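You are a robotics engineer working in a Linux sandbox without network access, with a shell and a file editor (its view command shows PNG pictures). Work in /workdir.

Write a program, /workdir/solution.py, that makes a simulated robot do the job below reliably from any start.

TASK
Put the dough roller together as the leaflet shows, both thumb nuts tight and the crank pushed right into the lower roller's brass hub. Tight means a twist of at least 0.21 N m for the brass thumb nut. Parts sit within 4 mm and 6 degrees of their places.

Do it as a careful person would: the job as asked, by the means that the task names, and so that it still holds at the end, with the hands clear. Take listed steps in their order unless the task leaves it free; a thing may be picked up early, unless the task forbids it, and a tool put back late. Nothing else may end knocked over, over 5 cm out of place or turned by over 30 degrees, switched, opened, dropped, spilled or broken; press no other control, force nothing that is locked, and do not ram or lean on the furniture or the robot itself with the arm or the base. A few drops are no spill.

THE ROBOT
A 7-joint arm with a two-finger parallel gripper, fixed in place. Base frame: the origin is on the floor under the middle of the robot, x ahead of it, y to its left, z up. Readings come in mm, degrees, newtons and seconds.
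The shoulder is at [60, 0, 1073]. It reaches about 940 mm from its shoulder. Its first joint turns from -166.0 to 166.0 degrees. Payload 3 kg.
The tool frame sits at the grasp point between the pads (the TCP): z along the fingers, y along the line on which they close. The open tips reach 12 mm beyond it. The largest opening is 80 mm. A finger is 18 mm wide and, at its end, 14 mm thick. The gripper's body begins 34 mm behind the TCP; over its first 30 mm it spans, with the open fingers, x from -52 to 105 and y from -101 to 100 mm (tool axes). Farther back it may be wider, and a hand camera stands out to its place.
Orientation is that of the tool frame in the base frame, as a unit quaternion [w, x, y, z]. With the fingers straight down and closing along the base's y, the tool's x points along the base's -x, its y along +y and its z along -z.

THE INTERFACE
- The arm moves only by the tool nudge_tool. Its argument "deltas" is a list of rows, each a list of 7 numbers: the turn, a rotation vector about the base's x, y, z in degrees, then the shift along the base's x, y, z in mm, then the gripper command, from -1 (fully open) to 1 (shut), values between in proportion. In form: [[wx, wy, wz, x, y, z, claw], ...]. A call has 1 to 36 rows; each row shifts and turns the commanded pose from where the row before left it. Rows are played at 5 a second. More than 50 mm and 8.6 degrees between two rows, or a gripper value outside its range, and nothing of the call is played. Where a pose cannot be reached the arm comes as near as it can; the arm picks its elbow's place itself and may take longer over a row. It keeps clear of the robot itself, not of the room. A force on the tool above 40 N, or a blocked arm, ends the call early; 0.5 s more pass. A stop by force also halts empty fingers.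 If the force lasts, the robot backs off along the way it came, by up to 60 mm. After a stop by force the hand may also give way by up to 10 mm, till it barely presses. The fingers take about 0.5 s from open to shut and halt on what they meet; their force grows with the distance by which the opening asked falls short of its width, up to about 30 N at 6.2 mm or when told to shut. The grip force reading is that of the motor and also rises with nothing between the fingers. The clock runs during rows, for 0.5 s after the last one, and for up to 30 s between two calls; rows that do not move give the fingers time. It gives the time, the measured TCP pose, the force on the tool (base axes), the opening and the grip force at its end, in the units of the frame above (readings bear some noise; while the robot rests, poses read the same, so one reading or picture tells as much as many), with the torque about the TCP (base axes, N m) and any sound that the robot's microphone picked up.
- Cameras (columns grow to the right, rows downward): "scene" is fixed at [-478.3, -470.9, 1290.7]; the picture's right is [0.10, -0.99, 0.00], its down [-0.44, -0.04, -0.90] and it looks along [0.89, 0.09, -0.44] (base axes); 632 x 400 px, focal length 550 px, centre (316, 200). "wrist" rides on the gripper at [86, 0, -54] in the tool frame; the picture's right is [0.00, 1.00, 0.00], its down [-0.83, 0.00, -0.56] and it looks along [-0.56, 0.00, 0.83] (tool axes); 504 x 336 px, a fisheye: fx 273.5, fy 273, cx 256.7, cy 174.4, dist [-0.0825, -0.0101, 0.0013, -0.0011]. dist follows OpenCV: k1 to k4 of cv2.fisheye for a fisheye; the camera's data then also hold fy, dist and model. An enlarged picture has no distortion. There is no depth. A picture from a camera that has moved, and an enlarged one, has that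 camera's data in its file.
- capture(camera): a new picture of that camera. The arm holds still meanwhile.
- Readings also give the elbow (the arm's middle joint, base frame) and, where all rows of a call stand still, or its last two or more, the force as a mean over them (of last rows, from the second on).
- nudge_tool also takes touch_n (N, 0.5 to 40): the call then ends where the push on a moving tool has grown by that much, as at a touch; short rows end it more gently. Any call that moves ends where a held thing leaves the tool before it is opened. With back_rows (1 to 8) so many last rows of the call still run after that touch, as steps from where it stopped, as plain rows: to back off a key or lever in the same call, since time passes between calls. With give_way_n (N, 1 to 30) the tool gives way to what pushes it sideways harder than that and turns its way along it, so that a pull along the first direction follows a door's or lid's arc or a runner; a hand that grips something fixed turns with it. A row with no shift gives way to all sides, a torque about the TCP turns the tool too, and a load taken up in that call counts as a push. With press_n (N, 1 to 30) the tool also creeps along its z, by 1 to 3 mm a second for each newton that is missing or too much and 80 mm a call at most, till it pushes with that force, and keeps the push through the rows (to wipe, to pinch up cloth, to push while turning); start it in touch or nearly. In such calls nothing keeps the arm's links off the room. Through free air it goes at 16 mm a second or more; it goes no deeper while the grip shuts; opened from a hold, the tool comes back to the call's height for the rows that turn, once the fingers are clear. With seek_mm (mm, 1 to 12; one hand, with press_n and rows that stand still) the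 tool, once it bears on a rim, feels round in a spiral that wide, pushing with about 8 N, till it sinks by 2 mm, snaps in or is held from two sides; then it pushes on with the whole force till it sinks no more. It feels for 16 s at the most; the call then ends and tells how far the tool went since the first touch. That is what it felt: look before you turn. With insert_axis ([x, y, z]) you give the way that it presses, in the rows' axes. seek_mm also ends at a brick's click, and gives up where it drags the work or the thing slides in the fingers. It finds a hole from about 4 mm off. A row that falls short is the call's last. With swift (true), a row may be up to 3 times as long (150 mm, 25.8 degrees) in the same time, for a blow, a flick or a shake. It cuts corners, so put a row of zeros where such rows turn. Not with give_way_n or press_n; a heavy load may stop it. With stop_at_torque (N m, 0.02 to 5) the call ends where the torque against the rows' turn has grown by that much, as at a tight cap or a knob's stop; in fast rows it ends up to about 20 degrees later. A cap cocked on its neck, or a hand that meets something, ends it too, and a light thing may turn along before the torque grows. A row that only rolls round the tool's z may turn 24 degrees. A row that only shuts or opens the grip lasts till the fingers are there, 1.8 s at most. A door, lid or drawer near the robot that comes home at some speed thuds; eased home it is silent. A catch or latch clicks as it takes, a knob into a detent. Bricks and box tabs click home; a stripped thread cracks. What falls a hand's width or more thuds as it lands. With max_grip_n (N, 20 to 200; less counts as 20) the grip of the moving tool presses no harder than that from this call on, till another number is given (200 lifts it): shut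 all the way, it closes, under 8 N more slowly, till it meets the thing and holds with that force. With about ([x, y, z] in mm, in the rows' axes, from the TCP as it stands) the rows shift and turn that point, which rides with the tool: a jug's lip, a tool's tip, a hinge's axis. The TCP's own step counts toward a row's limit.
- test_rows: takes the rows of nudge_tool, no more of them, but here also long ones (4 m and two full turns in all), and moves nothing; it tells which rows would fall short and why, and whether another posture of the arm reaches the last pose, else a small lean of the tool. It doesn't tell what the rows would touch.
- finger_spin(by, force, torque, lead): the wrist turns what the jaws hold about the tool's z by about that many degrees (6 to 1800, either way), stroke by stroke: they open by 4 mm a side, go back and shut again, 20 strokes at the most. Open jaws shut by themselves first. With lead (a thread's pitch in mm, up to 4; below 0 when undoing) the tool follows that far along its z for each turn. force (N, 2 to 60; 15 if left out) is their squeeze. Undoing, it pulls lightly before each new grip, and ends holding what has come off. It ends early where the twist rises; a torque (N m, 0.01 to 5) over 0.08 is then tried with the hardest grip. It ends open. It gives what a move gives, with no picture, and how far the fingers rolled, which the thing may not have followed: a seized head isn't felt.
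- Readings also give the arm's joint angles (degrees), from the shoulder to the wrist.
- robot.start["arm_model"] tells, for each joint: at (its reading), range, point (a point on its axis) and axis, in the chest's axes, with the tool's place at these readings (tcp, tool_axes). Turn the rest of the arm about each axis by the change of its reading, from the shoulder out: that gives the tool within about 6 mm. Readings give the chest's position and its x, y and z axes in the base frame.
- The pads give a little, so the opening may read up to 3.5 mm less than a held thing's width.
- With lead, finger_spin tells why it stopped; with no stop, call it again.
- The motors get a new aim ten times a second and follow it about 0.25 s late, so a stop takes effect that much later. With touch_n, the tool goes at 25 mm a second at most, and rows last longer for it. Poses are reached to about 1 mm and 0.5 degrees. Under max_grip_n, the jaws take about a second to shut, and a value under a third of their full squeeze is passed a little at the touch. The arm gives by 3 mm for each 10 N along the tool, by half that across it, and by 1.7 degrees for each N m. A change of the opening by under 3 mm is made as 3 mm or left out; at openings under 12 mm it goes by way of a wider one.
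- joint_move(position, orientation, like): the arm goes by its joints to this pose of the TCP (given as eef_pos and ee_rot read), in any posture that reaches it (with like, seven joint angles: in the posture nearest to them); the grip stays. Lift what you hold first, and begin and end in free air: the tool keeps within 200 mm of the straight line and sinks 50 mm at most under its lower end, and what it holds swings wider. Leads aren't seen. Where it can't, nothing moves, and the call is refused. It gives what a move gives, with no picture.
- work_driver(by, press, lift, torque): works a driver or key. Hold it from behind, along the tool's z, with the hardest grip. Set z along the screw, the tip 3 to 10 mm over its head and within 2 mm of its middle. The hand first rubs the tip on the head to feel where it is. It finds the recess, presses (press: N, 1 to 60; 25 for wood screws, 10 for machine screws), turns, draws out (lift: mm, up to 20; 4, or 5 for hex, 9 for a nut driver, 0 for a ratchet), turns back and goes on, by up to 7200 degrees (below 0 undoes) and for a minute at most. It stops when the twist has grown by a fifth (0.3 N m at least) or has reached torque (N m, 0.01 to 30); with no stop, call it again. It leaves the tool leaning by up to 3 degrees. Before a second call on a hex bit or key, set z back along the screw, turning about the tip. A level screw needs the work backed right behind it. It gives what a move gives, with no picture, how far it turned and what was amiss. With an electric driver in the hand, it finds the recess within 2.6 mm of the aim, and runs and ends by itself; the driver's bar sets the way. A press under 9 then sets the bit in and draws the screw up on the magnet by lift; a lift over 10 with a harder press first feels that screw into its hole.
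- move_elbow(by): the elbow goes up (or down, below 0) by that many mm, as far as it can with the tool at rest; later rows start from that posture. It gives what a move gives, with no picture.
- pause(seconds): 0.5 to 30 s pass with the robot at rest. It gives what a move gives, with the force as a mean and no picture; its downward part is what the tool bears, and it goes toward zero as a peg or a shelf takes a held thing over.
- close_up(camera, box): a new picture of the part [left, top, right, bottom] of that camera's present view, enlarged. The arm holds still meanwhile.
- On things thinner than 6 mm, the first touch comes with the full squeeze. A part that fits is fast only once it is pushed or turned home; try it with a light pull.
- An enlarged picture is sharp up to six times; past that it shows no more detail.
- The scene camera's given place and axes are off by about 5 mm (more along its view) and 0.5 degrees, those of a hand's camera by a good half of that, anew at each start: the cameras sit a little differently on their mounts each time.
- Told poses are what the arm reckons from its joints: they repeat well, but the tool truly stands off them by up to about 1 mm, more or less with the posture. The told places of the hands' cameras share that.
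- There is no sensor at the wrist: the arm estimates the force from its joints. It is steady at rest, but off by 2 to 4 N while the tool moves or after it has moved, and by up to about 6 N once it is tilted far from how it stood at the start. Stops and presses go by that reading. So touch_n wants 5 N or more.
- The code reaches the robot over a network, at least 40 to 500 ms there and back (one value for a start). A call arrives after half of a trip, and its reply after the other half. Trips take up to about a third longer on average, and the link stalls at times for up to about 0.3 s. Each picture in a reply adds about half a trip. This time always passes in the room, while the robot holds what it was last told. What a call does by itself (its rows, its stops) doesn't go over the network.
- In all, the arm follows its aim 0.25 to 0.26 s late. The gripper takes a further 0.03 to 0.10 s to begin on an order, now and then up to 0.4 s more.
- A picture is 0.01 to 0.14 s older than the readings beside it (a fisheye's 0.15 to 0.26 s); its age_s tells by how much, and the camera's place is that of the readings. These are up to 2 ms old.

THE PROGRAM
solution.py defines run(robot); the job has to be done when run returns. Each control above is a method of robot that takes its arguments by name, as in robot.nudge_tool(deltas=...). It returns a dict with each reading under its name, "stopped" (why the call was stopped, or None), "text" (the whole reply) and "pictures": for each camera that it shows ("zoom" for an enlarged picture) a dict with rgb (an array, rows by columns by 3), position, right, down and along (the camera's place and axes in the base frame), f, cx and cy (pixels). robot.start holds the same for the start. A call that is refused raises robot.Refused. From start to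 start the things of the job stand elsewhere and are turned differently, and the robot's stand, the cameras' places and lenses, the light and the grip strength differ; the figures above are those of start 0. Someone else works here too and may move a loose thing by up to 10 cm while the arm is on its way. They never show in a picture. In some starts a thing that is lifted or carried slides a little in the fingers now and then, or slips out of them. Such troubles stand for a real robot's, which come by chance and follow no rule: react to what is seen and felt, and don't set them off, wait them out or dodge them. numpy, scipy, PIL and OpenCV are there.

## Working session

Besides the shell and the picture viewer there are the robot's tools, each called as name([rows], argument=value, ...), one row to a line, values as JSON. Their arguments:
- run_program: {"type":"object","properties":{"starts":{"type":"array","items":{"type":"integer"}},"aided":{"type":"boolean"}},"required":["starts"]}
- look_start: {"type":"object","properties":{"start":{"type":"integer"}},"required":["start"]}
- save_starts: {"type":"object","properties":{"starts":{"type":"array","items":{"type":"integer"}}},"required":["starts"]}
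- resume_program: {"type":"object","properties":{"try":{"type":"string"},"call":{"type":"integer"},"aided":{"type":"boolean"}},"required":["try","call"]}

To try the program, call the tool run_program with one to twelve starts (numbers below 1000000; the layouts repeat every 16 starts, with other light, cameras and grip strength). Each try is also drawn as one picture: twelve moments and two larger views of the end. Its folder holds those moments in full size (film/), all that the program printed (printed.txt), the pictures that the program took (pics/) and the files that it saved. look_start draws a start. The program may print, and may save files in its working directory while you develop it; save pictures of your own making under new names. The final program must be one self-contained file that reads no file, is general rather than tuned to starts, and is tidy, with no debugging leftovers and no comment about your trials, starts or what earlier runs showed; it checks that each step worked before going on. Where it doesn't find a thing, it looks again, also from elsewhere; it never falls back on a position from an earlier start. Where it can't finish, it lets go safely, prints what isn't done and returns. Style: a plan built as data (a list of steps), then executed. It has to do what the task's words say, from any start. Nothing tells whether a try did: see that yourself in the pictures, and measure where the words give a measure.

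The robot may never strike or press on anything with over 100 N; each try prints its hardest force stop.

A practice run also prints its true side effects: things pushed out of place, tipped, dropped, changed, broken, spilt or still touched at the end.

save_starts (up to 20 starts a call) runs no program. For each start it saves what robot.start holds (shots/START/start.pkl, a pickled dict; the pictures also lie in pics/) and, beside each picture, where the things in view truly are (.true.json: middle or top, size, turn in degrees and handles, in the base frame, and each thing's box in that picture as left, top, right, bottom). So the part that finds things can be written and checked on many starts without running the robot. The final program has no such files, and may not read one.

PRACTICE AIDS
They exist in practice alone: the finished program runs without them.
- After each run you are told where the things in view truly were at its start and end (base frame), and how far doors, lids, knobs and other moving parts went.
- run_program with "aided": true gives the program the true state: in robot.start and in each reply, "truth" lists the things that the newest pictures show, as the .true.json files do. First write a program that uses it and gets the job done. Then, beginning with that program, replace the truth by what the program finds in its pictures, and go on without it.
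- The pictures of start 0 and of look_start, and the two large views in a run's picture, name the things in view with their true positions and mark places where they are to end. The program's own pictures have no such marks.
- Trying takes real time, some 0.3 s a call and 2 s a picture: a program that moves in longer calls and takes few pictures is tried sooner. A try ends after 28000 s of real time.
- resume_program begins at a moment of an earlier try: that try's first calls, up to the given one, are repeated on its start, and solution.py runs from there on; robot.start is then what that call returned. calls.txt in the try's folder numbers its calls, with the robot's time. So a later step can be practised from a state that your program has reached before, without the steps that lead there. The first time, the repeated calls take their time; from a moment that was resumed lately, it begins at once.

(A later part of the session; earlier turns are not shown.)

run_program(starts=[168,169,170,171,172,173,174,175,176,177])

```text
start 168: the program ran to its end; ended at 1432 s after 664 calls; force stops 0; side effects: none; picture: runs/050_start168/film.png
truly, at the start (base frame, mm): dough roller frame middle [430.0, 446.0, 831.0], turned 136.0 degrees; steel flour pan middle [778.0, 283.0, 750.0], turned -64.0 degrees; cream bearing block middle [462.0, 571.0, 763.0], turned -60.0 degrees; cream bearing block middle [191.0, 498.0, 763.0], turned -95.0 degrees; cream bearing block middle [349.0, 348.0, 763.0], turned 8.0 degrees; cream bearing block middle [309.0, 388.0, 763.0], turned -52.0 degrees; black pressure pad middle [239.0, 568.0, 748.0], turned -59.0 degrees; black pressure pad middle [241.0, 468.0, 748.0], turned -114.0 degrees; drive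 roller middle [258.0, 655.0, 768.0], turned -43.0 degrees; plain roller middle [299.0, 718.0, 768.0], turned -43.0 degrees; green bridge plate middle [571.0, 247.0, 752.0], turned -41.0 degrees; crank with a red handle middle [428.0, 202.0, 748.0], turned -45.0 degrees; brass thumb nut middle [567.0, 92.0, 748.0], turned -59.0 degrees; brass thumb nut middle [716.0, 127.0, 748.0], turned -121.0 degrees
truly, at the end (base frame, mm): dough roller frame middle [430.0, 446.0, 831.0], turned 136.0 degrees; steel flour pan middle [431.0, 446.0, 773.0], turned -44.0 degrees; cream bearing block middle [491.0, 387.0, 861.0], turned 135.0 degrees; cream bearing block middle [370.0, 506.0, 861.0], turned -44.0 degrees; cream bearing block middle [370.0, 506.0, 814.0], turned -45.0 degrees; cream bearing block middle [491.0, 387.0, 814.0], turned 135.0 degrees; black pressure pad middle [369.0, 506.0, 893.0], turned 135.0 degrees; drive roller middle [422.0, 454.0, 830.0], turned 136.0 degrees; plain roller middle [429.0, 447.0, 877.0], turned -44.0 degrees; green bridge plate middle [431.0, 447.0, 913.0], turned -44.0 degrees; crank with a red handle middle [331.0, 548.0, 802.0], turned 134.0 degrees; brass thumb nut middle [351.0, 487.0, 915.0], turned -4.0 degrees; brass thumb nut middle [509.0, 405.0, 915.0], turned 132.0 degrees; wooden roller cradle middle [275.0, 692.0, 755.0], turned -43.0 degrees
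The dough roller is put together.

start 169: the program ran to its end; ended at 1707 s after 927 calls; force stops 0; side effects: none; picture: runs/050_start169/film.png
truly, at the start (base frame, mm): dough roller frame middle [646.0, 84.0, 831.0], turned -105.0 degrees; steel flour pan middle [727.0, -146.0, 750.0], turned 79.0 degrees; cream bearing block middle [507.0, -44.0, 763.0], turned -114.0 degrees; cream bearing block middle [521.0, 390.0, 763.0], turned 28.0 degrees; cream bearing block middle [783.0, 146.0, 763.0], turned 16.0 degrees; cream bearing block middle [428.0, 188.0, 763.0], turned -158.0 degrees; black pressure pad middle [508.0, 490.0, 748.0], turned 95.0 degrees; black pressure pad middle [522.0, 259.0, 748.0], turned -35.0 degrees; drive roller middle [666.0, 388.0, 768.0], turned -107.0 degrees; plain roller middle [741.0, 378.0, 768.0], turned -107.0 degrees; green bridge plate middle [566.0, -196.0, 752.0], turned -84.0 degrees; crank with a red handle middle [471.0, 42.0, 748.0], turned -150.0 degrees; brass thumb nut middle [454.0, -107.0, 748.0], turned -100.0 degrees; brass thumb nut middle [532.0, -342.0, 748.0], turned 179.0 degrees
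truly, at the end (base frame, mm): dough roller frame middle [645.0, 84.0, 831.0], turned -105.0 degrees; steel flour pan middle [645.0, 85.0, 773.0], turned -105.0 degrees; cream bearing block middle [668.0, 167.0, 814.0], turned -105.0 degrees; cream bearing block middle [623.0, 3.0, 814.0], turned 75.0 degrees; cream bearing block middle [668.0, 166.0, 861.0], turned -105.0 degrees; cream bearing block middle [623.0, 3.0, 861.0], turned 75.0 degrees; black pressure pad middle [623.0, 2.0, 892.0], turned 75.0 degrees; black pressure pad middle [668.0, 166.0, 893.0], turned -105.0 degrees; drive roller middle [642.0, 74.0, 830.0], turned -105.0 degrees; plain roller middle [645.0, 85.0, 877.0], turned -105.0 degrees; green bridge plate middle [646.0, 85.0, 913.0], turned -105.0 degrees; crank with a red handle middle [606.0, -51.0, 802.0], turned -107.0 degrees; brass thumb nut middle [642.0, 173.0, 915.0], turned -42.0 degrees; brass thumb nut middle [648.0, -4.0, 915.0], turned -146.0 degrees
second upper bearing block: the bearing block slipped out of the fingers
bridge plate: the bridge plate slipped out of the fingers
crank into the brass hub: the crank slipped out of the fingers
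The dough roller is put together.

start 170: the program ran to its end; ended at 1519 s after 812 calls; force stops 0; side effects: none; picture: runs/050_start170/film.png
truly, at the start (base frame, mm): dough roller frame middle [445.0, 428.0, 831.0], turned -137.0 degrees; steel flour pan middle [756.0, 410.0, 750.0], turned -24.0 degrees; cream bearing block middle [426.0, 583.0, 763.0], turned -126.0 degrees; cream bearing block middle [171.0, 601.0, 763.0], turned -46.0 degrees; cream bearing block middle [495.0, 654.0, 763.0], turned -42.0 degrees; cream bearing block middle [370.0, 544.0, 763.0], turned -31.0 degrees; black pressure pad middle [131.0, 637.0, 748.0], turned 97.0 degrees; black pressure pad middle [315.0, 481.0, 748.0], turned 84.0 degrees; drive roller middle [255.0, 687.0, 768.0], turned -61.0 degrees; plain roller middle [314.0, 734.0, 768.0], turned -61.0 degrees; green bridge plate middle [660.0, 232.0, 752.0], turned 132.0 degrees; crank with a red handle middle [533.0, 186.0, 748.0], turned 17.0 degrees; brass thumb nut middle [624.0, 129.0, 748.0], turned -147.0 degrees; brass thumb nut middle [676.0, 36.0, 748.0], turned 91.0 degrees; wooden roller cradle middle [280.0, 715.0, 755.0], turned -61.0 degrees
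truly, at the end (base frame, mm): dough roller frame middle [444.0, 428.0, 831.0], turned -138.0 degrees; steel flour pan middle [444.0, 428.0, 773.0], turned 42.0 degrees; cream bearing block middle [382.0, 371.0, 861.0], turned -137.0 degrees; cream bearing block middle [382.0, 370.0, 814.0], turned 42.0 degrees; cream bearing block middle [507.0, 485.0, 861.0], turned 42.0 degrees; cream bearing block middle [507.0, 485.0, 814.0], turned -137.0 degrees; black pressure pad middle [383.0, 370.0, 893.0], turned 43.0 degrees; drive roller middle [436.0, 420.0, 830.0], turned -138.0 degrees; plain roller middle [444.0, 428.0, 877.0], turned -137.0 degrees; green bridge plate middle [444.0, 428.0, 913.0], turned 42.0 degrees; crank with a red handle middle [339.0, 334.0, 802.0], turned -139.0 degrees; brass thumb nut middle [399.0, 351.0, 915.0], turned 53.0 degrees; brass thumb nut middle [490.0, 504.0, 915.0], turned 21.0 degrees
The dough roller is put together.

start 171: the program ran to its end; ended at 1712 s after 858 calls; force stops 0; side effects: none; picture: runs/050_start171/film.png
truly, at the start (base frame, mm): dough roller frame middle [496.0, 473.0, 831.0], turned 40.0 degrees; steel flour pan middle [756.0, 258.0, 750.0], turned -47.0 degrees; cream bearing block middle [427.0, 599.0, 763.0], turned 29.0 degrees; cream bearing block middle [276.0, 531.0, 763.0], turned -170.0 degrees; cream bearing block middle [373.0, 359.0, 763.0], turned -146.0 degrees; cream bearing block middle [87.0, 619.0, 763.0], turned 33.0 degrees; black pressure pad middle [282.0, 382.0, 748.0], turned -160.0 degrees; black pressure pad middle [149.0, 535.0, 748.0], turned -87.0 degrees; drive roller middle [284.0, 669.0, 768.0], turned -59.0 degrees; plain roller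 middle [341.0, 718.0, 768.0], turned -59.0 degrees; green bridge plate middle [554.0, 245.0, 752.0], turned -42.0 degrees; crank with a red handle middle [415.0, 254.0, 748.0], turned 134.0 degrees; brass thumb nut middle [471.0, 165.0, 748.0], turned -57.0 degrees; brass thumb nut middle [658.0, 160.0, 748.0], turned -140.0 degrees
truly, at the end (base frame, mm): dough roller frame middle [468.0, 449.0, 831.0], turned 39.0 degrees; steel flour pan middle [468.0, 448.0, 773.0], turned 39.0 degrees; cream bearing block middle [534.0, 503.0, 814.0], turned -141.0 degrees; cream bearing block middle [534.0, 503.0, 861.0], turned -141.0 degrees; cream bearing block middle [402.0, 395.0, 861.0], turned -141.0 degrees; cream bearing block middle [402.0, 395.0, 814.0], turned 39.0 degrees; black pressure pad middle [401.0, 395.0, 893.0], turned -141.0 degrees; black pressure pad middle [533.0, 502.0, 892.0], turned -141.0 degrees; drive roller middle [477.0, 456.0, 830.0], turned 39.0 degrees; plain roller middle [467.0, 449.0, 877.0], turned -141.0 degrees; green bridge plate middle [467.0, 449.0, 913.0], turned 40.0 degrees; crank with a red handle middle [579.0, 537.0, 802.0], turned 38.0 degrees; brass thumb nut middle [419.0, 375.0, 915.0], turned -140.0 degrees; brass thumb nut middle [518.0, 523.0, 915.0], turned -56.0 degrees; leaflet middle [693.0, 648.0, 873.0], turned -47.0 degrees; wooden roller cradle middle [309.0, 699.0, 755.0], turned -59.0 degrees
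second lower bearing block: the bearing block is not where it was
The dough roller is put together.

start 172: the program ran to its end; ended at 1644 s after 761 calls; force stops 0; side effects: none; picture: runs/050_start172/film.png
truly, at the start (base frame, mm): dough roller frame middle [447.0, 563.0, 831.0], turned -52.0 degrees; steel flour pan middle [700.0, 383.0, 750.0], turned -167.0 degrees; cream bearing block middle [190.0, 638.0, 763.0], turned -154.0 degrees; cream bearing block middle [89.0, 608.0, 763.0], turned -177.0 degrees; cream bearing block middle [230.0, 468.0, 763.0], turned 7.0 degrees; cream bearing block middle [392.0, 418.0, 763.0], turned 104.0 degrees; black pressure pad middle [170.0, 500.0, 748.0], turned 113.0 degrees; black pressure pad middle [209.0, 578.0, 748.0], turned -167.0 degrees; drive roller middle [185.0, 742.0, 768.0], turned -42.0 degrees; plain roller middle [226.0, 805.0, 768.0], turned -42.0 degrees; green bridge plate middle [562.0, 294.0, 752.0], turned -45.0 degrees; crank with a red handle middle [283.0, 378.0, 748.0], turned -88.0 degrees; brass thumb nut middle [401.0, 309.0, 748.0], turned -29.0 degrees; brass thumb nut middle [592.0, 132.0, 748.0], turned -13.0 degrees
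truly, at the end (base frame, mm): dough roller frame middle [446.0, 563.0, 831.0], turned -52.0 degrees; steel flour pan middle [446.0, 563.0, 773.0], turned 128.0 degrees; cream bearing block middle [393.0, 629.0, 861.0], turned -51.0 degrees; cream bearing block middle [499.0, 497.0, 861.0], turned 129.0 degrees; cream bearing block middle [499.0, 497.0, 814.0], turned 129.0 degrees; cream bearing block middle [393.0, 630.0, 814.0], turned -52.0 degrees; black pressure pad middle [499.0, 497.0, 893.0], turned -51.0 degrees; black pressure pad middle [393.0, 629.0, 892.0], turned 128.0 degrees; drive roller middle [453.0, 554.0, 830.0], turned -51.0 degrees; plain roller middle [446.0, 563.0, 877.0], turned -51.0 degrees; green bridge plate middle [445.0, 563.0, 913.0], turned 129.0 degrees; crank with a red handle middle [534.0, 452.0, 802.0], turned -53.0 degrees; brass thumb nut middle [373.0, 613.0, 915.0], turned 138.0 degrees; brass thumb nut middle [519.0, 513.0, 915.0], turned -23.0 degrees
bridge plate: the fingers did not close on the bridge plate
The dough roller is put together.

start 173: the program ran to its end; ended at 1873 s after 976 calls; force stops 2, the hardest at 40 N; side effects: none; picture: runs/050_start173/film.png
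truly, at the start (base frame, mm): dough roller frame middle [522.0, 522.0, 831.0], turned -141.0 degrees; steel flour pan middle [782.0, 418.0, 750.0], turned -104.0 degrees; cream bearing block middle [259.0, 568.0, 763.0], turned -138.0 degrees; cream bearing block middle [161.0, 571.0, 763.0], turned -3.0 degrees; cream bearing block middle [120.0, 624.0, 763.0], turned 53.0 degrees; cream bearing block middle [411.0, 636.0, 763.0], turned 118.0 degrees; black pressure pad middle [175.0, 667.0, 748.0], turned 7.0 degrees; black pressure pad middle [286.0, 507.0, 748.0], turned -60.0 degrees; drive roller middle [267.0, 741.0, 768.0], turned -22.0 degrees; plain roller middle [283.0, 814.0, 768.0], turned -22.0 degrees; green bridge plate middle [663.0, 267.0, 752.0], turned 130.0 degrees; crank with a red handle middle [449.0, 297.0, 748.0], turned -17.0 degrees; brass thumb nut middle [566.0, 230.0, 748.0], turned 1.0 degrees; brass thumb nut middle [527.0, 187.0, 748.0], turned 97.0 degrees
truly, at the end (base frame, mm): dough roller frame middle [522.0, 522.0, 831.0], turned -142.0 degrees; steel flour pan middle [522.0, 523.0, 773.0], turned -141.0 degrees; cream bearing block middle [455.0, 470.0, 815.0], turned -142.0 degrees; cream bearing block middle [589.0, 576.0, 861.0], turned -142.0 degrees; cream bearing block middle [589.0, 576.0, 814.0], turned -142.0 degrees; cream bearing block middle [456.0, 469.0, 861.0], turned 39.0 degrees; black pressure pad middle [456.0, 469.0, 893.0], turned 38.0 degrees; drive roller middle [513.0, 516.0, 830.0], turned -142.0 degrees; plain roller middle [523.0, 523.0, 877.0], turned 39.0 degrees; green bridge plate middle [523.0, 522.0, 913.0], turned 38.0 degrees; crank with a red handle middle [412.0, 434.0, 802.0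], turned -143.0 degrees; brass thumb nut middle [572.0, 595.0, 915.0], turned 110.0 degrees; brass thumb nut middle [471.0, 449.0, 915.0], turned -161.0 degrees
second pressure pad: the fingers did not close on the pressure pad
The dough roller is put together.

start 174: the program ran to its end; ended at 1649 s after 867 calls; force stops 0; side effects: none; picture: runs/050_start174/film.png
truly, at the start (base frame, mm): dough roller frame middle [315.0, 470.0, 831.0], turned -161.0 degrees; steel flour pan middle [580.0, 401.0, 750.0], turned -42.0 degrees; cream bearing block middle [65.0, 517.0, 763.0], turned -180.0 degrees; cream bearing block middle [4.0, 638.0, 763.0], turned -91.0 degrees; cream bearing block middle [96.0, 638.0, 763.0], turned -133.0 degrees; cream bearing block middle [369.0, 700.0, 763.0], turned -152.0 degrees; black pressure pad middle [138.0, 552.0, 748.0], turned 112.0 degrees; black pressure pad middle [3.0, 570.0, 748.0], turned -137.0 degrees; drive roller middle [168.0, 722.0, 768.0], turned -41.0 degrees; plain roller middle [207.0, 786.0, 768.0], turned -41.0 degrees; green bridge plate middle [702.0, 242.0, 752.0], turned -137.0 degrees; crank with a red handle middle [442.0, 280.0, 748.0], turned -19.0 degrees; brass thumb nut middle [487.0, 118.0, 748.0], turned 128.0 degrees; brass thumb nut middle [591.0, 52.0, 748.0], turned 167.0 degrees
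truly, at the end (base frame, mm): dough roller frame middle [315.0, 469.0, 831.0], turned -161.0 degrees; steel flour pan middle [315.0, 470.0, 773.0], turned 19.0 degrees; cream bearing block middle [396.0, 497.0, 814.0], turned 19.0 degrees; cream bearing block middle [235.0, 442.0, 814.0], turned 19.0 degrees; cream bearing block middle [235.0, 442.0, 861.0], turned -161.0 degrees; cream bearing block middle [396.0, 496.0, 861.0], turned 19.0 degrees; black pressure pad middle [235.0, 442.0, 892.0], turned -161.0 degrees; drive roller middle [305.0, 466.0, 830.0], turned -161.0 degrees; plain roller middle [316.0, 469.0, 877.0], turned -161.0 degrees; green bridge plate middle [316.0, 468.0, 913.0], turned -161.0 degrees; crank with a red handle middle [182.0, 424.0, 802.0], turned -163.0 degrees; brass thumb nut middle [387.0, 521.0, 915.0], turned -141.0 degrees; brass thumb nut middle [243.0, 417.0, 915.0], turned -124.0 degrees
The dough roller is put together.

start 175: the program ran to its end; ended at 2097 s after 1067 calls; force stops 1, the hardest at 40 N; side effects: none; picture: runs/050_start175/film.png
truly, at the start (base frame, mm): dough roller frame middle [502.0, 109.0, 831.0], turned -161.0 degrees; steel flour pan middle [628.0, -86.0, 750.0], turned 166.0 degrees; cream bearing block middle [348.0, 282.0, 763.0], turned 82.0 degrees; cream bearing block middle [463.0, 435.0, 763.0], turned 92.0 degrees; cream bearing block middle [669.0, 164.0, 763.0], turned 60.0 degrees; cream bearing block middle [473.0, 266.0, 763.0], turned -167.0 degrees; black pressure pad middle [692.0, 251.0, 748.0], turned -132.0 degrees; black pressure pad middle [722.0, 382.0, 748.0], turned 136.0 degrees; drive roller middle [550.0, 381.0, 768.0],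 turned -93.0 degrees; plain roller middle [624.0, 389.0, 768.0], turned -93.0 degrees; green bridge plate middle [480.0, -165.0, 752.0], turned -90.0 degrees; crank with a red handle middle [370.0, -95.0, 748.0], turned 58.0 degrees; brass thumb nut middle [385.0, -187.0, 748.0], turned -92.0 degrees; brass thumb nut middle [357.0, -240.0, 748.0], turned 29.0 degrees; wooden roller cradle middle [586.0, 391.0, 755.0], turned -93.0 degrees
truly, at the end (base frame, mm): dough roller frame middle [501.0, 109.0, 831.0], turned -161.0 degrees; steel flour pan middle [500.0, 110.0, 773.0], turned 19.0 degrees; cream bearing block middle [422.0, 82.0, 861.0], turned -161.0 degrees; cream bearing block middle [422.0, 82.0, 814.0], turned -161.0 degrees; cream bearing block middle [582.0, 138.0, 861.0], turned 19.0 degrees; cream bearing block middle [582.0, 137.0, 814.0], turned 19.0 degrees; black pressure pad middle [422.0, 81.0, 892.0], turned -161.0 degrees; drive roller middle [491.0, 106.0, 830.0], turned -161.0 degrees; plain roller middle [503.0, 110.0, 877.0], turned -161.0 degrees; green bridge plate middle [503.0, 109.0, 913.0], turned -161.0 degrees; crank with a red handle middle [368.0, 64.0, 802.0], turned -162.0 degrees; brass thumb nut middle [573.0, 162.0, 915.0], turned 83.0 degrees; brass thumb nut middle [430.0, 57.0, 915.0], turned 42.0 degrees
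second lower bearing block: the bearing block is not where it was
second thumb nut: the thumb nut slipped out of the fingers
second thumb nut: the thumb nut slipped out of the fingers
second thumb nut: the fingers did not close on the thumb nut
The dough roller is put together.

start 176: the program ran to its end; ended at 1422 s after 654 calls; force stops 0; side effects: none; picture: runs/050_start176/film.png
truly, at the start (base frame, mm): dough roller frame middle [481.0, -386.0, 831.0], turned -129.0 degrees; steel flour pan middle [358.0, -618.0, 750.0], turned -169.0 degrees; cream bearing block middle [546.0, -158.0, 763.0], turned 107.0 degrees; cream bearing block middle [392.0, -132.0, 763.0], turned 51.0 degrees; cream bearing block middle [547.0, -65.0, 763.0], turned 126.0 degrees; cream bearing block middle [622.0, -83.0, 763.0], turned 170.0 degrees; black pressure pad middle [384.0, -277.0, 748.0], turned 144.0 degrees; black pressure pad middle [470.0, -56.0, 748.0], turned -122.0 degrees; drive roller middle [645.0, -158.0, 768.0], turned -134.0 degrees; plain roller middle [707.0, -200.0, 768.0], turned -134.0 degrees; green bridge plate middle [237.0, -534.0, 752.0], turned -138.0 degrees; crank with a red handle middle [292.0, -342.0, 748.0], turned 127.0 degrees; brass thumb nut middle [203.0, -421.0, 748.0], turned -36.0 degrees; brass thumb nut middle [147.0, -516.0, 748.0], turned 116.0 degrees
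truly, at the end (base frame, mm): dough roller frame middle [480.0, -385.0, 831.0], turned -129.0 degrees; steel flour pan middle [480.0, -385.0, 773.0], turned 51.0 degrees; cream bearing block middle [427.0, -450.0, 861.0], turned 51.0 degrees; cream bearing block middle [534.0, -319.0, 861.0], turned 51.0 degrees; cream bearing block middle [427.0, -451.0, 814.0], turned -129.0 degrees; cream bearing block middle [534.0, -319.0, 814.0], turned -129.0 degrees; black pressure pad middle [534.0, -319.0, 892.0], turned 52.0 degrees; black pressure pad middle [427.0, -451.0, 893.0], turned -129.0 degrees; drive roller middle [473.0, -394.0, 830.0], turned -129.0 degrees; plain roller middle [480.0, -385.0, 877.0], turned -129.0 degrees; green bridge plate middle [480.0, -385.0, 913.0], turned 51.0 degrees; crank with a red handle middle [390.0, -494.0, 802.0], turned -131.0 degrees; brass thumb nut middle [514.0, -303.0, 915.0], turned 19.0 degrees; brass thumb nut middle [447.0, -467.0, 915.0], turned 171.0 degrees
The dough roller is put together.

start 177: the program ran to its end; ended at 1439 s after 738 calls; force stops 0; side effects: none; picture: runs/050_start177/film.png
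truly, at the start (base frame, mm): dough roller frame middle [403.0, 382.0, 831.0], turned -31.0 degrees; steel flour pan middle [628.0, 249.0, 750.0], turned -11.0 degrees; cream bearing block middle [252.0, 303.0, 763.0], turned 172.0 degrees; cream bearing block middle [154.0, 306.0, 763.0], turned 19.0 degrees; cream bearing block middle [293.0, 260.0, 763.0], turned 80.0 degrees; cream bearing block middle [58.0, 414.0, 763.0], turned 143.0 degrees; black pressure pad middle [191.0, 405.0, 748.0], turned 71.0 degrees; black pressure pad middle [108.0, 462.0, 748.0], turned 67.0 degrees; drive roller middle [227.0, 581.0, 768.0], turned -57.0 degrees; plain roller middle [282.0, 633.0, 768.0], turned -57.0 degrees; green bridge plate middle [527.0, 152.0, 752.0], turned -45.0 degrees; crank with a red handle middle [364.0, 167.0, 748.0], turned -67.0 degrees; brass thumb nut middle [440.0, 14.0, 748.0], turned -27.0 degrees; brass thumb nut middle [507.0, -19.0, 748.0], turned 44.0 degrees
truly, at the end (base frame, mm): dough roller frame middle [402.0, 382.0, 831.0], turned -30.0 degrees; steel flour pan middle [403.0, 383.0, 773.0], turned -30.0 degrees; cream bearing block middle [329.0, 424.0, 814.0], turned 150.0 degrees; cream bearing block middle [328.0, 424.0, 861.0], turned -30.0 degrees; cream bearing block middle [476.0, 339.0, 861.0], turned -30.0 degrees; cream bearing block middle [476.0, 340.0, 814.0], turned -30.0 degrees; black pressure pad middle [476.0, 339.0, 893.0], turned -30.0 degrees; drive roller middle [412.0, 376.0, 830.0], turned -30.0 degrees; plain roller middle [403.0, 382.0, 877.0], turned -30.0 degrees; green bridge plate middle [402.0, 382.0, 913.0], turned 150.0 degrees; crank with a red handle middle [525.0, 310.0, 802.0],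 turned -32.0 degrees; brass thumb nut middle [316.0, 402.0, 915.0], turned -117.0 degrees; brass thumb nut middle [489.0, 361.0, 915.0], turned 40.0 degrees; leaflet middle [611.0, 585.0, 873.0], turned -52.0 degrees
The dough roller is put together.
```

View /workdir/runs/050_start173/film.png

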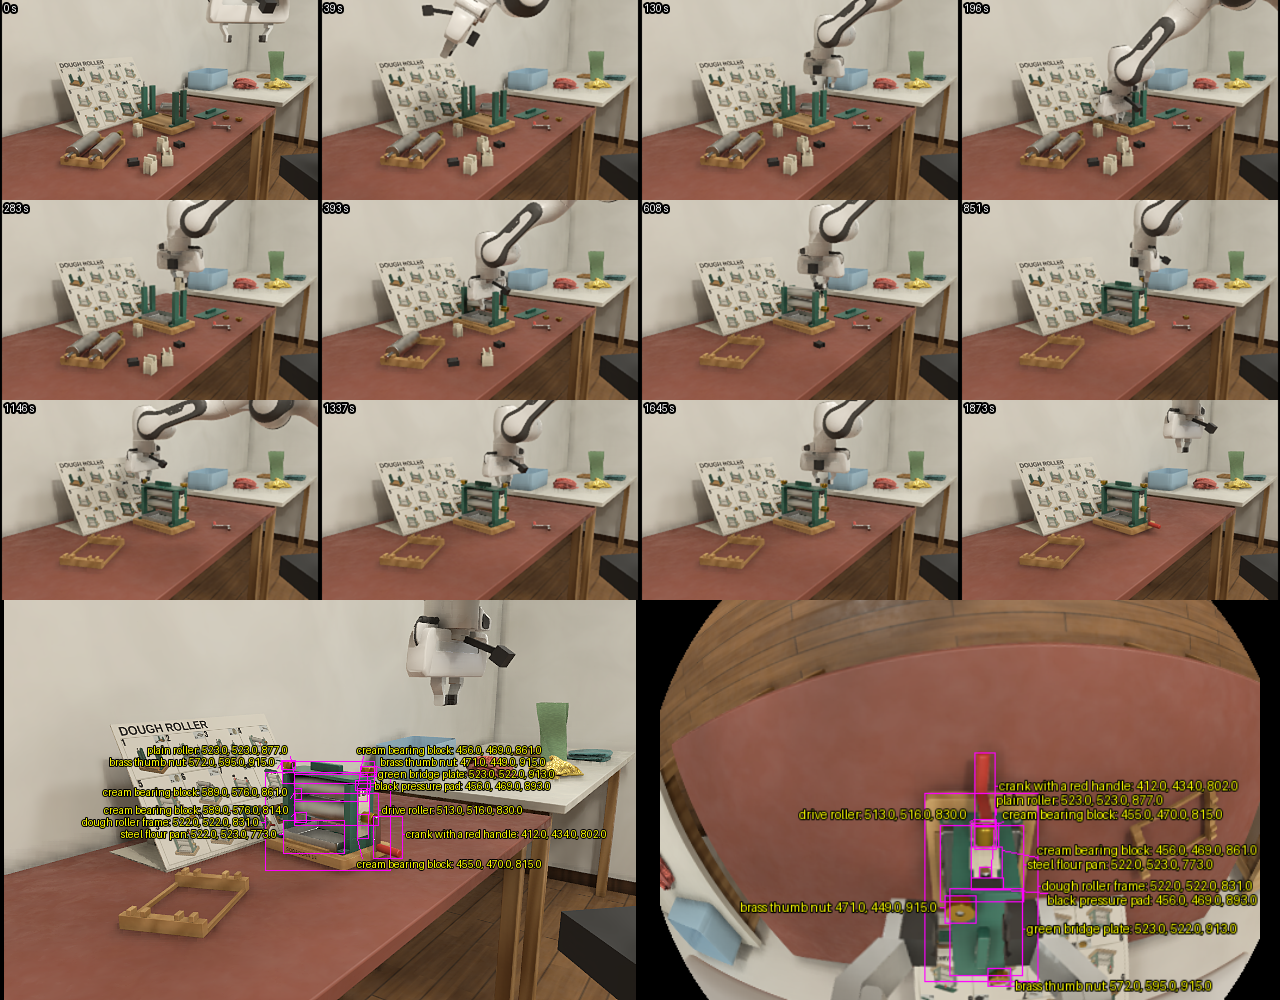

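```bash
cd /workdir; cmp solution.py solution_clean_050.py && echo same; ls runs/050_start173 | head; head -5 runs/050_start173/calls.txt; grep -n -i "force\|stop" runs/050_start173/calls.txt | head -20; echo; grep -n -i "force\|stop" runs/050_start175/calls.txt | head
```

```text
same
calls.txt
film
film.png
pics
printed.txt
solution.py
1 1.1 s nudge_tool
2 6.0 s nudge_tool
3 6.3 s capture
4 8.1 s nudge_tool
5 11.1 s nudge_tool
```

```bash
cd /workdir && cat dev/trace.py; for s in 158 166; do echo == $s; grep -n -i "force" runs/048_start$s/log.txt | cut -c1-260 | head -5; done; cat runs/050_start173/printed.txt | cut -c1-300 | head
```

```text
# ======== development tracing ========
import sys, time, pickle, json, traceback
np.set_printoptions(precision=1, suppress=True, linewidth=220)
_log = open('log.txt', 'w', buffering=1); _t0 = time.time(); _n = [0]; _job = [None]
def log(*a): print('%4.0f' % (time.time() - _t0), *a, file=_log)
def six(pose): return np.r_[pose[:3, 3], turn_vector(pose)]
_names = {id(s): k.name for k in KINDS.values() for s in (k.shape, *k.lying)}
def draw(view, items, name, others=()):
    im = np.ascontiguousarray(view.rgb[..., ::-1])
    for k, (shape, pose) in enumerate(items):
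        pts, _ = view.edges(shape, pose, others, 500)
        for u in view.project(carry(pose, pts)):
            cv2.circle(im, tuple((u * 8).round().astype(int)), 5, ((255, 0, 0), (255, 0, 255))[k % 2], -1, cv2.LINE_AA, 3)
    _n[0] += 1
    cv2.imwrite('o%03d_%s.jpg' % (_n[0], name.replace(' ', '_')), im); return _n[0]
_locate, _fit, _depth = locate, fit, [0]
def locate(shape, pose, views, spans, others=(), pivot=None, step=1.0, tries=3):
    _depth[0] += 1; f = _locate(shape, pose, views, spans, others, pivot, step, tries); _depth[0] -= 1
    who = sys._getframe(1).f_code.co_name; who = sys._getframe(2).f_code.co_name if who == 'match' else who; name = _names.get(id(shape), 'socket'); pv = shift(*carry(pose, shape.middle)) if pivot is None else pivot
    n = draw(views[0], [(shape, f.pose)], who + '_' + name, others) if who != 'refine' and views else 0
    if who != 'refine' or f.support < 0.6 and spans[5] < 180: log('   ', who, name, 'o%d' % n, 'sup %.2f n %d' % (f.support, f.count), 'd', six(inverse(pv) @ f.pose @ inverse(pose) @ pv), *(('at', carry(f.pose, shape.middle), round(heading(f.pose[:3, 0])), 'up', f.pose[2, :3].round()) if who in ('refine', 'sight', 'inspect') else ()))
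    if who != 'refine' and views: pickle.dump((name, pose, spans, [(_names[id(s)], p) for s, p in others], pivot, f.pose, views[0].mend, [v.told for v in views], _job[0].arm.gap), open('o%03d.pkl' % n, 'wb'))
    return f
def fit(shape, pose, views, slack, reaches=(3, 2, 1.2, 0.7, 0.5), others=(), pivot=None, mend_slack=None):
    f = _fit(shape, pose, views, slack, reaches, others, pivot, mend_slack)
    if not _depth[0]:
        pv = pose if pivot is None else pivot
        log('    fit', _names.get(id(shape), 'socket'), 'sup %.2f n %d' % (f.support, f.count), 'd', six(inverse(pv) @ f.pose @ inverse(pose) @ pv), *(('at', six(f.pose), 'mend', six(views[0].mend)) if mend_slack else ()))
    return f
class Spy:
    def __init__(s, robot): s._r = robot; s.start = robot.start; s.Refused = robot.Refused; s.calls = 0
    def __getattr__(s, name):
        def call(**kw):
            r = getattr(s._r, name)(**kw); s.calls += 1
            s.__dict__.setdefault('gaps', []).append(r.get('finger_gap', 99))
            heard = [l for l in r['text'].split('\n') if 'heard' in l]
            if name == 'finger_spin': log('    spin #%d' % s.calls, kw, 'rolled', r['fingers rolled'], r['stopped'], r['wrist_torque'], *heard)
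            elif name == 'joint_move': log('    joint_move #%d' % s.calls, np.round(kw['like']), '->', r['joint angles'], r['stopped'])
            elif r.get('stopped') or heard: log('    stop #%d' % s.calls, 'touch' if 'as far along' in (r.get('stopped') or '') else (r.get('stopped'), r.get('joint angles')), *heard, r.get('eef_pos'), 'F', r.get('ft_force'), 'gap', r.get('finger_gap'))
            return r
        return call
def _wrap(name, before=None, after=None):
    old = getattr(Job, name)
    def new(self, *a, **k):
        if before: before(self, *a)
        try: r = old(self, *a, **k)
        except Trouble as e:
            if not getattr(e, 'seen', 0): log('  TROUBLE #%d' % self.robot.calls, name, e, 'gaps', self.robot.gaps[-4:]); e.seen = 1
            raise
        if after: after(self, r, *a)
        return r
    setattr(Job, name, new)
def _dump(job, step):
    log('STEP #%d' % job.robot.calls, step.text, 't', job.arm.reply['time_s'], 'J', np.round(job.arm.reply['joint angles']).astype(int))
    pickle.dump(dict(mend=job.arm.mend, table=job.world.table, ground=job.world.ground, claw=job.arm.claw, step=step.text, things=[(t.kind.name, t.pose, t.doubt, t.seat) for t in job.world.things]), open('state%d.pkl' % job.robot.calls, 'wb'))
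_wrap('carry_out', _dump)
_wrap('take', lambda j, t, g, o: log('  take', t.kind.name, t.middle, 'cost', g.cost, 'open', o, 'lean', round(lean(t.pose @ g.pose))), lambda j, r, *a: log('  took', r, 'gap', j.arm.gap, 'of', a[1].width, a[1].wider))
_wrap('insert', None, lambda j, r, step: log('  inserted', six(inverse(j.world.frame.pose @ r) @ j.arm.pose @ inverse(j.grasp.pose)), 'F', j.arm.reply['ft_force']))
_wrap('choose_side', None, lambda j, r, s: log('  side yaw', heading(j.world.frame.pose[:3, 0])))
for _name in ('put_in', 'put_down', 'look_again', 'find_frame', 'measure_frame', 'tighten', 'put_crank', 'turn_socket'):
    if hasattr(Job, _name): _wrap(_name, (lambda n: lambda j, *a: n in ('put_down', 'look_again') and log('  ' + n))(_name))
_wrap('find_socket', None, lambda j, r: log('  socket', six(r)))
_wrap('measure_nut', None, lambda j, r, n, *a: log('  nut height %.1f' % r[1], n.seat[:2, 3]))
_wrap('wring', lambda j, n: j.robot.__dict__.update(gaps=[]), lambda j, r, n: log('  wrung #%d' % j.robot.calls, '%.2f' % r, *[g for g in j.robot.gaps if g < 35]))
_wrap('inspect', lambda j, t: log('  inspect #%d' % j.robot.calls, t.kind.name, t.middle), lambda j, r, t: log('  inspected', t in j.world.things, six(t.pose)))
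_wrap('fallen', lambda j, k: (log('  fallen? #%d' % j.robot.calls, k.name), pickle.dump([v.told for v in j.portraits], open('portraits%d.pkl' % j.robot.calls, 'wb'))), lambda j, r, k: log('  fallen #%d' % j.robot.calls, *[carry(inverse(j.world.frame.pose), p) for p in r]))
_wrap('detect', None, lambda j, r, k, *a: log('  detect', k.name, None if r is None else (r.middle, 'up', r.pose[2, :3].round(1), r.doubt)))
_init = Job.__init__
def _new_init(self, robot):
    _init(self, robot); _job[0] = self
Job.__init__ = _new_init
_run = run
def run(robot):
    try: _run(Spy(robot))
    except Exception: log(traceback.format_exc()); raise
    log('END')
== 158
72: 430     stop #105 ('stopped in row 1: the force on the tool passed its limit at 40 N (the readings are from after the stop); the commanded pose is now the measured one', [43.0, 35.0, 20.9, 120.0, -24.6, 29.0, -116.2]) [297.8, 521.0, 781.5] F [-0.5, -0.1, 0
263:1335     spin #489 {'by': 900.0, 'force': 15, 'torque': 0.4, 'lead': 1.25} rolled 900.0 None [-0.17, -0.12, -0.1]
266:1399     spin #498 {'by': 900.0, 'force': 15, 'torque': 0.4, 'lead': 1.25} rolled 900.0 None [-0.3, -0.15, -0.13]
272:1468     spin #514 {'by': 900.0, 'force': 15, 'torque': 0.4, 'lead': 1.25} rolled 900.0 None [-0.12, -0.15, -0.2]
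275:1527     spin #527 {'by': 900.0, 'force': 15, 'torque': 0.4, 'lead': 1.25} rolled 900.0 None [-0.22, -0.03, -0.1]
== 166
144: 703     stop #295 ('stopped in row 1: the force on the tool passed its limit at 40 N (the readings are from after the stop); the commanded pose is now the measured one', [30.2, 7.0, 16.6, 136.6, -4.2, 36.8, -89.2]) [403.6, 366.3, 911.9] F [0.1, 0.9, 0.8] 
198: 942     spin #431 {'by': 900.0, 'force': 15, 'torque': 0.4, 'lead': 1.25} rolled 900.0 None [-0.16, -0.1, 0.01]
201: 995     spin #441 {'by': 834.95734507741, 'force': 15, 'torque': 0.4, 'lead': 1.25} rolled 835.0 None [-0.06, 0.22, -0.19]
206:1066     spin #458 {'by': 900.0, 'force': 15, 'torque': 0.4, 'lead': 1.25} rolled 900.0 None [0.11, 0.04, -0.13]
209:1134     spin #469 {'by': 900.0, 'force': 15, 'torque': 0.4, 'lead': 1.25} rolled 900.0 None [0.03, 0.14, -0.05]
second pressure pad: the fingers did not close on the pressure pad
The dough roller is put together.
```

```bash
cd /workdir && grep -l -i "force on\|40 N\|above 40" runs/04[5-8]*/log.txt; for f in runs/04[5-8]*/log.txt; do grep -h -o -i "stop[a-z]*[ =:].\{0,70\}" $f; done | sed 's/[0-9.]\+/N/g' | sort | uniq -c | sort -rn | head -20
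```

```text
runs/045_start13/log.txt
runs/045_start15/log.txt
runs/045_start22/log.txt
runs/045_start30/log.txt
runs/045_start34/log.txt
runs/047_start152/log.txt
runs/047_start153/log.txt
runs/048_start158/log.txt
runs/048_start160/log.txt
runs/048_start161/log.txt
runs/048_start162/log.txt
runs/048_start163/log.txt
runs/048_start166/log.txt
     61 stop #N touch [N, N, N] F [N, N, N] gap N
     51 stop #N touch [N, N, N] F [-N, N, N] gap N
     47 stop #N touch [N, N, N] F [N, -N, N] gap N
     46 stop #N touch [N, N, N] F [N, -N, -N] gap N
     41 stop #N touch [N, N, N] F [-N, -N, -N] gap N
     40 stop #N touch [N, N, N] F [-N, N, -N] gap N
     36 stop #N touch [N, N, N] F [N, N, -N] gap N
     30 stop #N touch [N, N, N] F [-N, -N, N] gap N
     14 stop #N ('stopped in row N: the held thing left the tool; the commanded p
      7 stop #N ('stopped in row N: the held thing left the tool; the commanded 
      3 stop #N touch [N, -N, N] F [N, -N, -N] gap N
      3 stop #N ('stopped in row N: the held thing left the tool; the commanded po
      3 stop #N ('stopped in row N: the force on the tool passed its limit at N 
      2 stop #N touch [N, -N, N] F [N, N, -N] gap N
      2 stop #N touch [N, -N, N] F [N, -N, N] gap N
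      2 stop #N touch [N, -N, N] F [-N, N, N] gap N
      2 stop #N touch [N, -N, N] F [-N, N, -N] gap N
      2 stop #N touch [-N, N, N] F [N, N, N] gap N
      2 stop #N (None, [N, N, N, N, -N, N, -N]) heard: thud [
      1 stop #N touch [N, -N, N] F [N, N, N] gap N
```

```bash
cd /workdir && for f in $(grep -l "passed its limit" runs/04[3-9]*/log.txt); do echo "== $f"; grep -B5 -A3 "passed its limit" $f | sed 's/(the readings.*measured one//' | cut -c1-230; done; sed -n 100,108p runs/048_start158/calls.txt; sed -n 290,298p runs/048_start166/calls.txt
```

```text
== runs/045_start15/log.txt
 950   inspect #314 plain roller [466.8 297.2 763.4]
 993     inspect plain roller o27 sup 0.59 n 859 d [   0.1    1.8  -12.5    0.3   -0.3 -170.8] at [466.9 299.  763. ] -171 up [-0.  0.  1.]
 993   inspected True [ 466.9  299.   763.     0.3   -0.3 -170.8]
 993   take plain roller [466.9 299.  763. ] cost 0.0 open 60.4 lean 8
1001     sight plain roller o28 sup 0.62 n 246 d [-1.  -0.3  0.2  0.  -0.  -0.1] at [465.9 298.7 763.2] -171 up [-0.  0.  1.]
1005     stop #327 ('stopped in row 2: the force on the tool passed its limit at 40 N ', [37.4, 27.3, -1.3, 130.2, 7.8, 29.5, 20.0]) [466.1, 298.4, 776.6] F [0.2, -0.6, -1.4] gap 45.8
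1007   took True gap 44.2
1013     check_grasp plain roller o29 sup 0.63 n 330 d [-1.7  0.3  8.9  0.  -3.1 -0.4]
1013     fit frame sup 0.82 n 375 d [-0.2  0.2  0.2  0.   0.   0. ]
== runs/047_start152/log.txt
 211     sight flour pan o2 sup 0.85 n 320 d [-0.6  1.3  0.2  0.  -0.  -0.2] at [777.1 284.5 750.6] 116 up [-0. -0.  1.]
 217   took True gap 2.6 of 2.5 0.0
 225     check_grasp flour pan o3 sup 0.73 n 361 d [ 0.3 -0.1  1.2  0.  -0.6 -0.1]
 225     fit frame sup 0.81 n 432 d [-0.1 -0.3 -0.   0.   0.   0.1]
 234   inserted [ 0.4  0.  -0.1 -0.3 -0.3 -0.1] F [0.5, -1.2, 2.5]
 234     stop #63 ('stopped in row 2: the force on the tool passed its limit at 40 N ', [34.4, 28.6, 14.2, 130.5, -18.6, 22.6, -71.3]) [392.0, 406.6, 781.1] F [-1.1, -0.8, 0.6] gap 12.6
 239     check_seat flour pan o4 sup 0.90 n 220 d [-0.9  0.8 -1.2  0.1  0.2 -0.1]
 239 STEP #66 look at the frame with the pan t 169.4 J [  21   26   28  111  -17   47 -137]
 254     measure_frame frame o5 sup 0.78 n 2000 d [-0.   0.2 -0.1 -0.  -0.  -0. ]
== runs/048_start158/log.txt
 405     sight flour pan o4 sup 0.99 n 231 d [-1.1 -3.2 -0.1  0.   0.   0.4] at [589.3 411.8 749.2] -42 up [-0.  0.  1.]
 410   took True gap 2.6 of 2.5 0.0
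 420     fit flour pan sup 0.83 n 208 d [-0.2  0.  -0.2 -0.   0.3  0. ]
 421     check_grasp flour pan o5 sup 0.84 n 208 d [-0.2  0.  -0.2  0.   0.3  0. ]
 421     fit frame sup 0.90 n 403 d [ 0.6  0.1 -0.  -0.   0.  -0. ]
 430     stop #105 ('stopped in row 1: the force on the tool passed its limit at 40 N ', [43.0, 35.0, 20.9, 120.0, -24.6, 29.0, -116.2]) [297.8, 521.0, 781.5] F [-0.5, -0.1, 0.9] gap 2.6
 431   inserted [ 0.6  0.3  0.7 -0.2  0.3 -0.1] F [-1.6, -2.4, 6.7]
 438     check_seat flour pan o6 sup 0.92 n 236 d [-0.4 -0.   0.2 -0.3 -0.5 -0.8]
 438 STEP #110 look at the frame with the pan t 299.7 J [  26   22   38  120  -19   44 -182]
== runs/048_start166/log.txt
 688   took True gap 24.2 of 24.2 0.0
 695     fit pressure pad sup 0.94 n 239 d [-1.  -0.2 -0.3  0.  -0.9  0. ]
 696     check_grasp pressure pad o38 sup 0.95 n 238 d [-1.2 -0.2 -0.2 -0.  -1.   0.1]
 696     fit frame sup 0.96 n 189 d [-0.   0.5  0.   0.   0.   0. ]
 701   inserted [0.2 1.2 6.2 0.3 0.1 0.1] F [-0.5, 1.0, 3.0]
 703     stop #295 ('stopped in row 1: the force on the tool passed its limit at 40 N ', [30.2, 7.0, 16.6, 136.6, -4.2, 36.8, -89.2]) [403.6, 366.3, 911.9] F [0.1, 0.9, 0.8] gap 31.2
 706     check_seat pressure pad o39 sup 0.98 n 293 d [ 0.5  0.2  0.  -0.1 -0.1 -0.1]
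 706 STEP #298 bridge plate t 658.1 J [ 30   1  17 135  -1  44 -92]
 706   take bridge plate [720.4 160.7 751.5] cost 0.0 open 29.8 lean 0
100 279.6 s nudge_tool
101 280.6 s nudge_tool
102 281.5 s nudge_tool
103 282.5 s nudge_tool
104 290.4 s nudge_tool
105 291.5 s nudge_tool
106 292.5 s nudge_tool
107 294.5 s nudge_tool
108 295.6 s nudge_tool
290 649.4 s nudge_tool
291 650.3 s nudge_tool
292 651.4 s nudge_tool
293 653.0 s nudge_tool
294 653.9 s nudge_tool
295 654.9 s nudge_tool
296 656.0 s nudge_tool
297 658.1 s nudge_tool
298 658.3 s close_up
```

```bash
cd /workdir && ls dev; ls runs | sed 's/_start.*//' | uniq | tr '\n' ' '; echo; grep -h "wrung\|nut height" runs/048_start16[45]/log.txt | tail -24 | cut -c1-200; grep -l -i "torque" dev/*.py; tail -3 runs/050_start176/calls.txt
```

```text
col.pkl
crank3.py
data.py
dbg.py
drop.py
drop2.py
dry.py
e1.py
e2.py
e3.py
e4.py
e5.py
e_common.py
fall.py
g1.py
leaf.py
m1.py
m2.py
meas.py
off.py
press1.py
rep.py
resume.py
s1.py
short.py
short2.py
t11.py
t_77.py
t_82.py
t_89.py
t_89b.py
t_col.py
t_crank.py
t_d2.py
t_diag.py
t_far.py
t_find.py
t_find2.py
t_frame.py
t_map.py
t_moved.py
t_pan.py
t_pan2.py
t_plan.py
t_rol.py
t_rol2.py
t_rol3.py
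t_route.py
t_s2.py
t_show.py
t_side.py
t_side2.py
t_side3.py
t_sock.py
t_speed.py
t_sweep.py
t_topple.py
trace.py
twist.py
twist2.py
x0.py
002 003 004 005 006 007 008 009 010 011 012 013 014 015 016 017 018 019 020 021 022 023 024 025 026 027 028 029 030 031 032 033 034 035 036 037 038 039 040 041 042 043 044 045 046 047 048 049 050 
1348   nut height 0.4 [-85.1 -26.7]
1383   wrung #655 0.49 28.5 28.1 28.1 28.1 28.1 28.1 28.1 28.1 28.1 28.1 28.1 28.1 28.1 28.5 29.3 29.3 29.6 29.3 28.9 28.5 28.5 28.9
1163   nut height 7.1 [84.9 25.7]
1229   nut height 4.3 [85.  25.7]
1297   nut height 1.0 [84.9 25.9]
1303   nut height 8.0 [-84.9 -26. ]
1374   nut height 4.7 [-85.1 -26.3]
1443   nut height 1.6 [-85.  -26.5]
1451   nut height 1.1 [84.7 25.7]
1497   wrung #545 0.00 28.8 28.8 28.8 28.8 28.8 28.8 28.8 28.8 28.8 28.8 28.8 28.8 28.8 28.8 28.8 28.8 28.3 28.3 28.3 28.3 28.3 28.3 28.3 28.3 28.3
1502   nut height 1.3 [-85.1 -26.4]
1548   wrung #582 0.00 29.2 29.2 29.2 29.2 29.2 29.2 29.2 29.2 29.2 29.2 29.2 29.2 29.2 29.2 29.2 29.2 29.1 29.1 29.1 29.1 29.1 29.1 29.1 29.1 29.1
1552   nut height 0.8 [84.6 25.5]
1591   wrung #615 0.00 29.2 29.2 29.2 29.2 29.2 29.2 29.2 29.2 29.2 29.2 29.2 29.2 29.2 29.2 29.2 29.2 29.2 29.2 29.2 29.2 29.2 29.2 29.2 29.2 29.2
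1596   nut height 0.9 [-85.3 -27. ]
1635   wrung #652 0.00 29.5 29.5 29.5 29.5 29.5 29.5 29.5 29.5 29.5 29.5 29.5 29.5 29.5 29.5 29.5 29.5 29.5 29.5 29.5 29.5 29.5 29.5 29.5 29.5 29.5
1640   nut height 0.1 [84.6 25.5]
1679   wrung #685 0.00 29.4 29.4 29.4 29.4 29.4 29.4 29.4 29.4 29.4 29.4 29.4 29.4 29.4 29.5 29.4 28.9 28.3 28.3 28.3 28.3 28.3 28.3 28.9 29.2 29.5
1684   nut height 0.6 [-85.  -27.2]
1727   wrung #722 0.00 28.5 28.5 28.5 28.5 28.5 28.5 28.5 28.3 28.3 28.3 28.3 28.3 28.3 28.3 28.3 28.3 28.3 28.3 28.3 28.3 28.3 28.3 28.3 28.3 28.3
1732   nut height 0.0 [84.7 25.4]
1758   wrung #747 0.46 28.6 29.2 29.5 29.5 29.4 28.9 28.3 28.6 29.1 29.5 29.5 29.5 29.1 28.5 28.3 28.9 29.4
1762   nut height 0.3 [-85.  -27.1]
1802   wrung #782 0.46 29.2 28.9 28.3 28.3 28.3 28.3 28.3 28.3 28.3 28.3 28.3 28.3 28.3 28.3 28.9 29.2 29.5 29.5 29.2 28.6 28.3 28.6 29.2
dev/dbg.py
dev/e3.py
dev/e4.py
dev/e5.py
dev/trace.py
dev/twist.py
dev/twist2.py
652 1417.3 s nudge_tool
653 1417.5 s close_up
654 1421.9 s nudge_tool
```

```bash
cd /workdir && cat dev/twist.py; echo ------; cat dev/twist2.py; echo -----; cat dev/resume.py; ls -d runs/0*/ | while read d; do if grep -q "def twist\|wrist_torque" $d/solution.py 2>/dev/null && ! grep -q "development tracing" $d/solution.py; then echo $d; fi; done | tail; grep -l "twist" runs/*/printed.txt runs/*/log.txt 2>/dev/null | tail
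```

```text
def run(robot):
    import glob, os
    start = int(os.getcwd().split('start')[-1].split('_')[0])
    folder = f'031_start{start}'
    call = max(int(p.split('state')[-1][:-4]) for p in glob.glob(f'/workdir/runs/{folder}/state*.pkl'))
    job = resumed(robot, folder, call)
    arm = job.arm
    job.set_jaws(NUT_OPENING)
    def angle(nut):
        ts = [t for t in robot.capture(camera='wrist')['truth'] if 'nut' in t['name']]
        return min(ts, key=lambda t: np.linalg.norm(np.array(t['centre']) - nut.middle))['yaw']
    def twist(n=3):
        return np.mean([robot.pause(seconds=0.5)['wrist_torque'][2] for _ in range(n)])
    for nut in job.world.all('thumb nut')[::-1]:
        tool, height = job.measure_nut(nut)
        tool = tool @ turn(-100 * Z)
        arm.settle(shift(z=14) @ tool)
        job.move(shift(z=-14) @ arm.aim, mm=5)
        home = arm.aim
        a0 = angle(nut); arm.go(stepped(home, -110 * Z, 0)); arm.open_to(0); arm.go(home, degrees=4); arm.open_to(NUT_OPENING); print('undone', a0, angle(nut))
        for stroke in range(2):
            zero = twist(3); arm.open_to(0); out = []
            for k in range(14):
                row = []
                for j in range(5):
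                    arm.play([[0, 0, -2, 0, 0, 0, 1]]); row.append(arm.reply['wrist_torque'][2] - zero)
                out.append('%d:%.2f/%.1f' % (angle(nut), np.mean(row), arm.gap))
            print(*out, 'grip', arm.reply['grip_force'])
            arm.open_to(NUT_OPENING); arm.go(home)
        job.move(shift(z=25) @ arm.aim, mm=15)
------


def run(robot):
    import glob, os
    start = int(os.getcwd().split('start')[-1].split('_')[0])
    folder = f'031_start{start}'
    call = max(int(p.split('state')[-1][:-4]) for p in glob.glob(f'/workdir/runs/{folder}/state*.pkl'))
    job = resumed(robot, folder, call)
    arm = job.arm
    def angle(nut):
        ts = [t for t in robot.capture(camera='wrist')['truth'] if 'nut' in t['name']]
        return min(ts, key=lambda t: np.linalg.norm(np.array(t['centre']) - nut.middle))['yaw']
    job.set_jaws(NUT_OPENING)
    for nut in job.world.all('thumb nut')[::-1]:
        tool, height = job.measure_nut(nut, (70, 0))
        with job.at_nut(tool):
            a0 = angle(nut); arm.note(robot.finger_spin(by=-400, force=60, torque=3, lead=-1.25)); print('undone', a0, angle(nut))
    _w = Job.wring
    def wring(self, nut):
        r = _w(self, nut); print('wring', nut.seat[:3, 3].round(1), '%.2f' % r, angle(nut)); return r
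    Job.wring = wring
    for step in PLAN[-4:-2]: print(step.text, job.carry_out(step), arm.reply['time_s'])
-----
def resumed(robot, run, call):
    """A Job with the state that a dev run saved at the start of a step."""
    st = pickle.load(open(f'/workdir/runs/{run}/state{call}.pkl', 'rb'))
    shot = pickle.load(open(f'/workdir/shots/{int(run.split("start")[1]) % 16}/start.pkl', 'rb'))
    now = robot.start
    if 'wrist' not in now.get('pictures', {}): now['pictures'] = dict(shot['pictures'], wrist=robot.capture(camera='wrist')['pictures']['wrist'])
    spy = Spy(robot); job = Job(spy); m = now['arm_model']
    job.arm.home_pose = shift(*(np.array(m['tcp']) + now['chest position'])); job.arm.home_pose[:3, :3] = np.array(m['tool_axes']).T
    log('model at', m['at'], 'now', now['joint angles'], 'fk miss', apart(job.arm.links(np.array(now['joint angles']))[2], job.arm.pose))
    job.arm.mend[:] = st['mend']; job.arm.claw = 1 - 2 * job.arm.gap / OPEN
    job.world.table, job.world.ground = st['table'], st['ground']
    job.world.things = [Thing(KINDS[n], p, d, s) for n, p, d, s in st['things']]
    return job
runs/010_start1/
runs/011_start1/
runs/012_start1/
runs/013_start1/
runs/014_start1/
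runs/015_start1/
runs/016_start1/
runs/017_start1/
runs/018_start1/
runs/019_start1/
runs/024_start75/log.txt
runs/027_start75/log.txt
runs/028_start67/log.txt
runs/031_start100/log.txt
runs/031_start103/log.txt
runs/031_start104/log.txt
runs/031_start107/log.txt
runs/031_start110/log.txt
runs/031_start111/log.txt
runs/031_start96/log.txt
```

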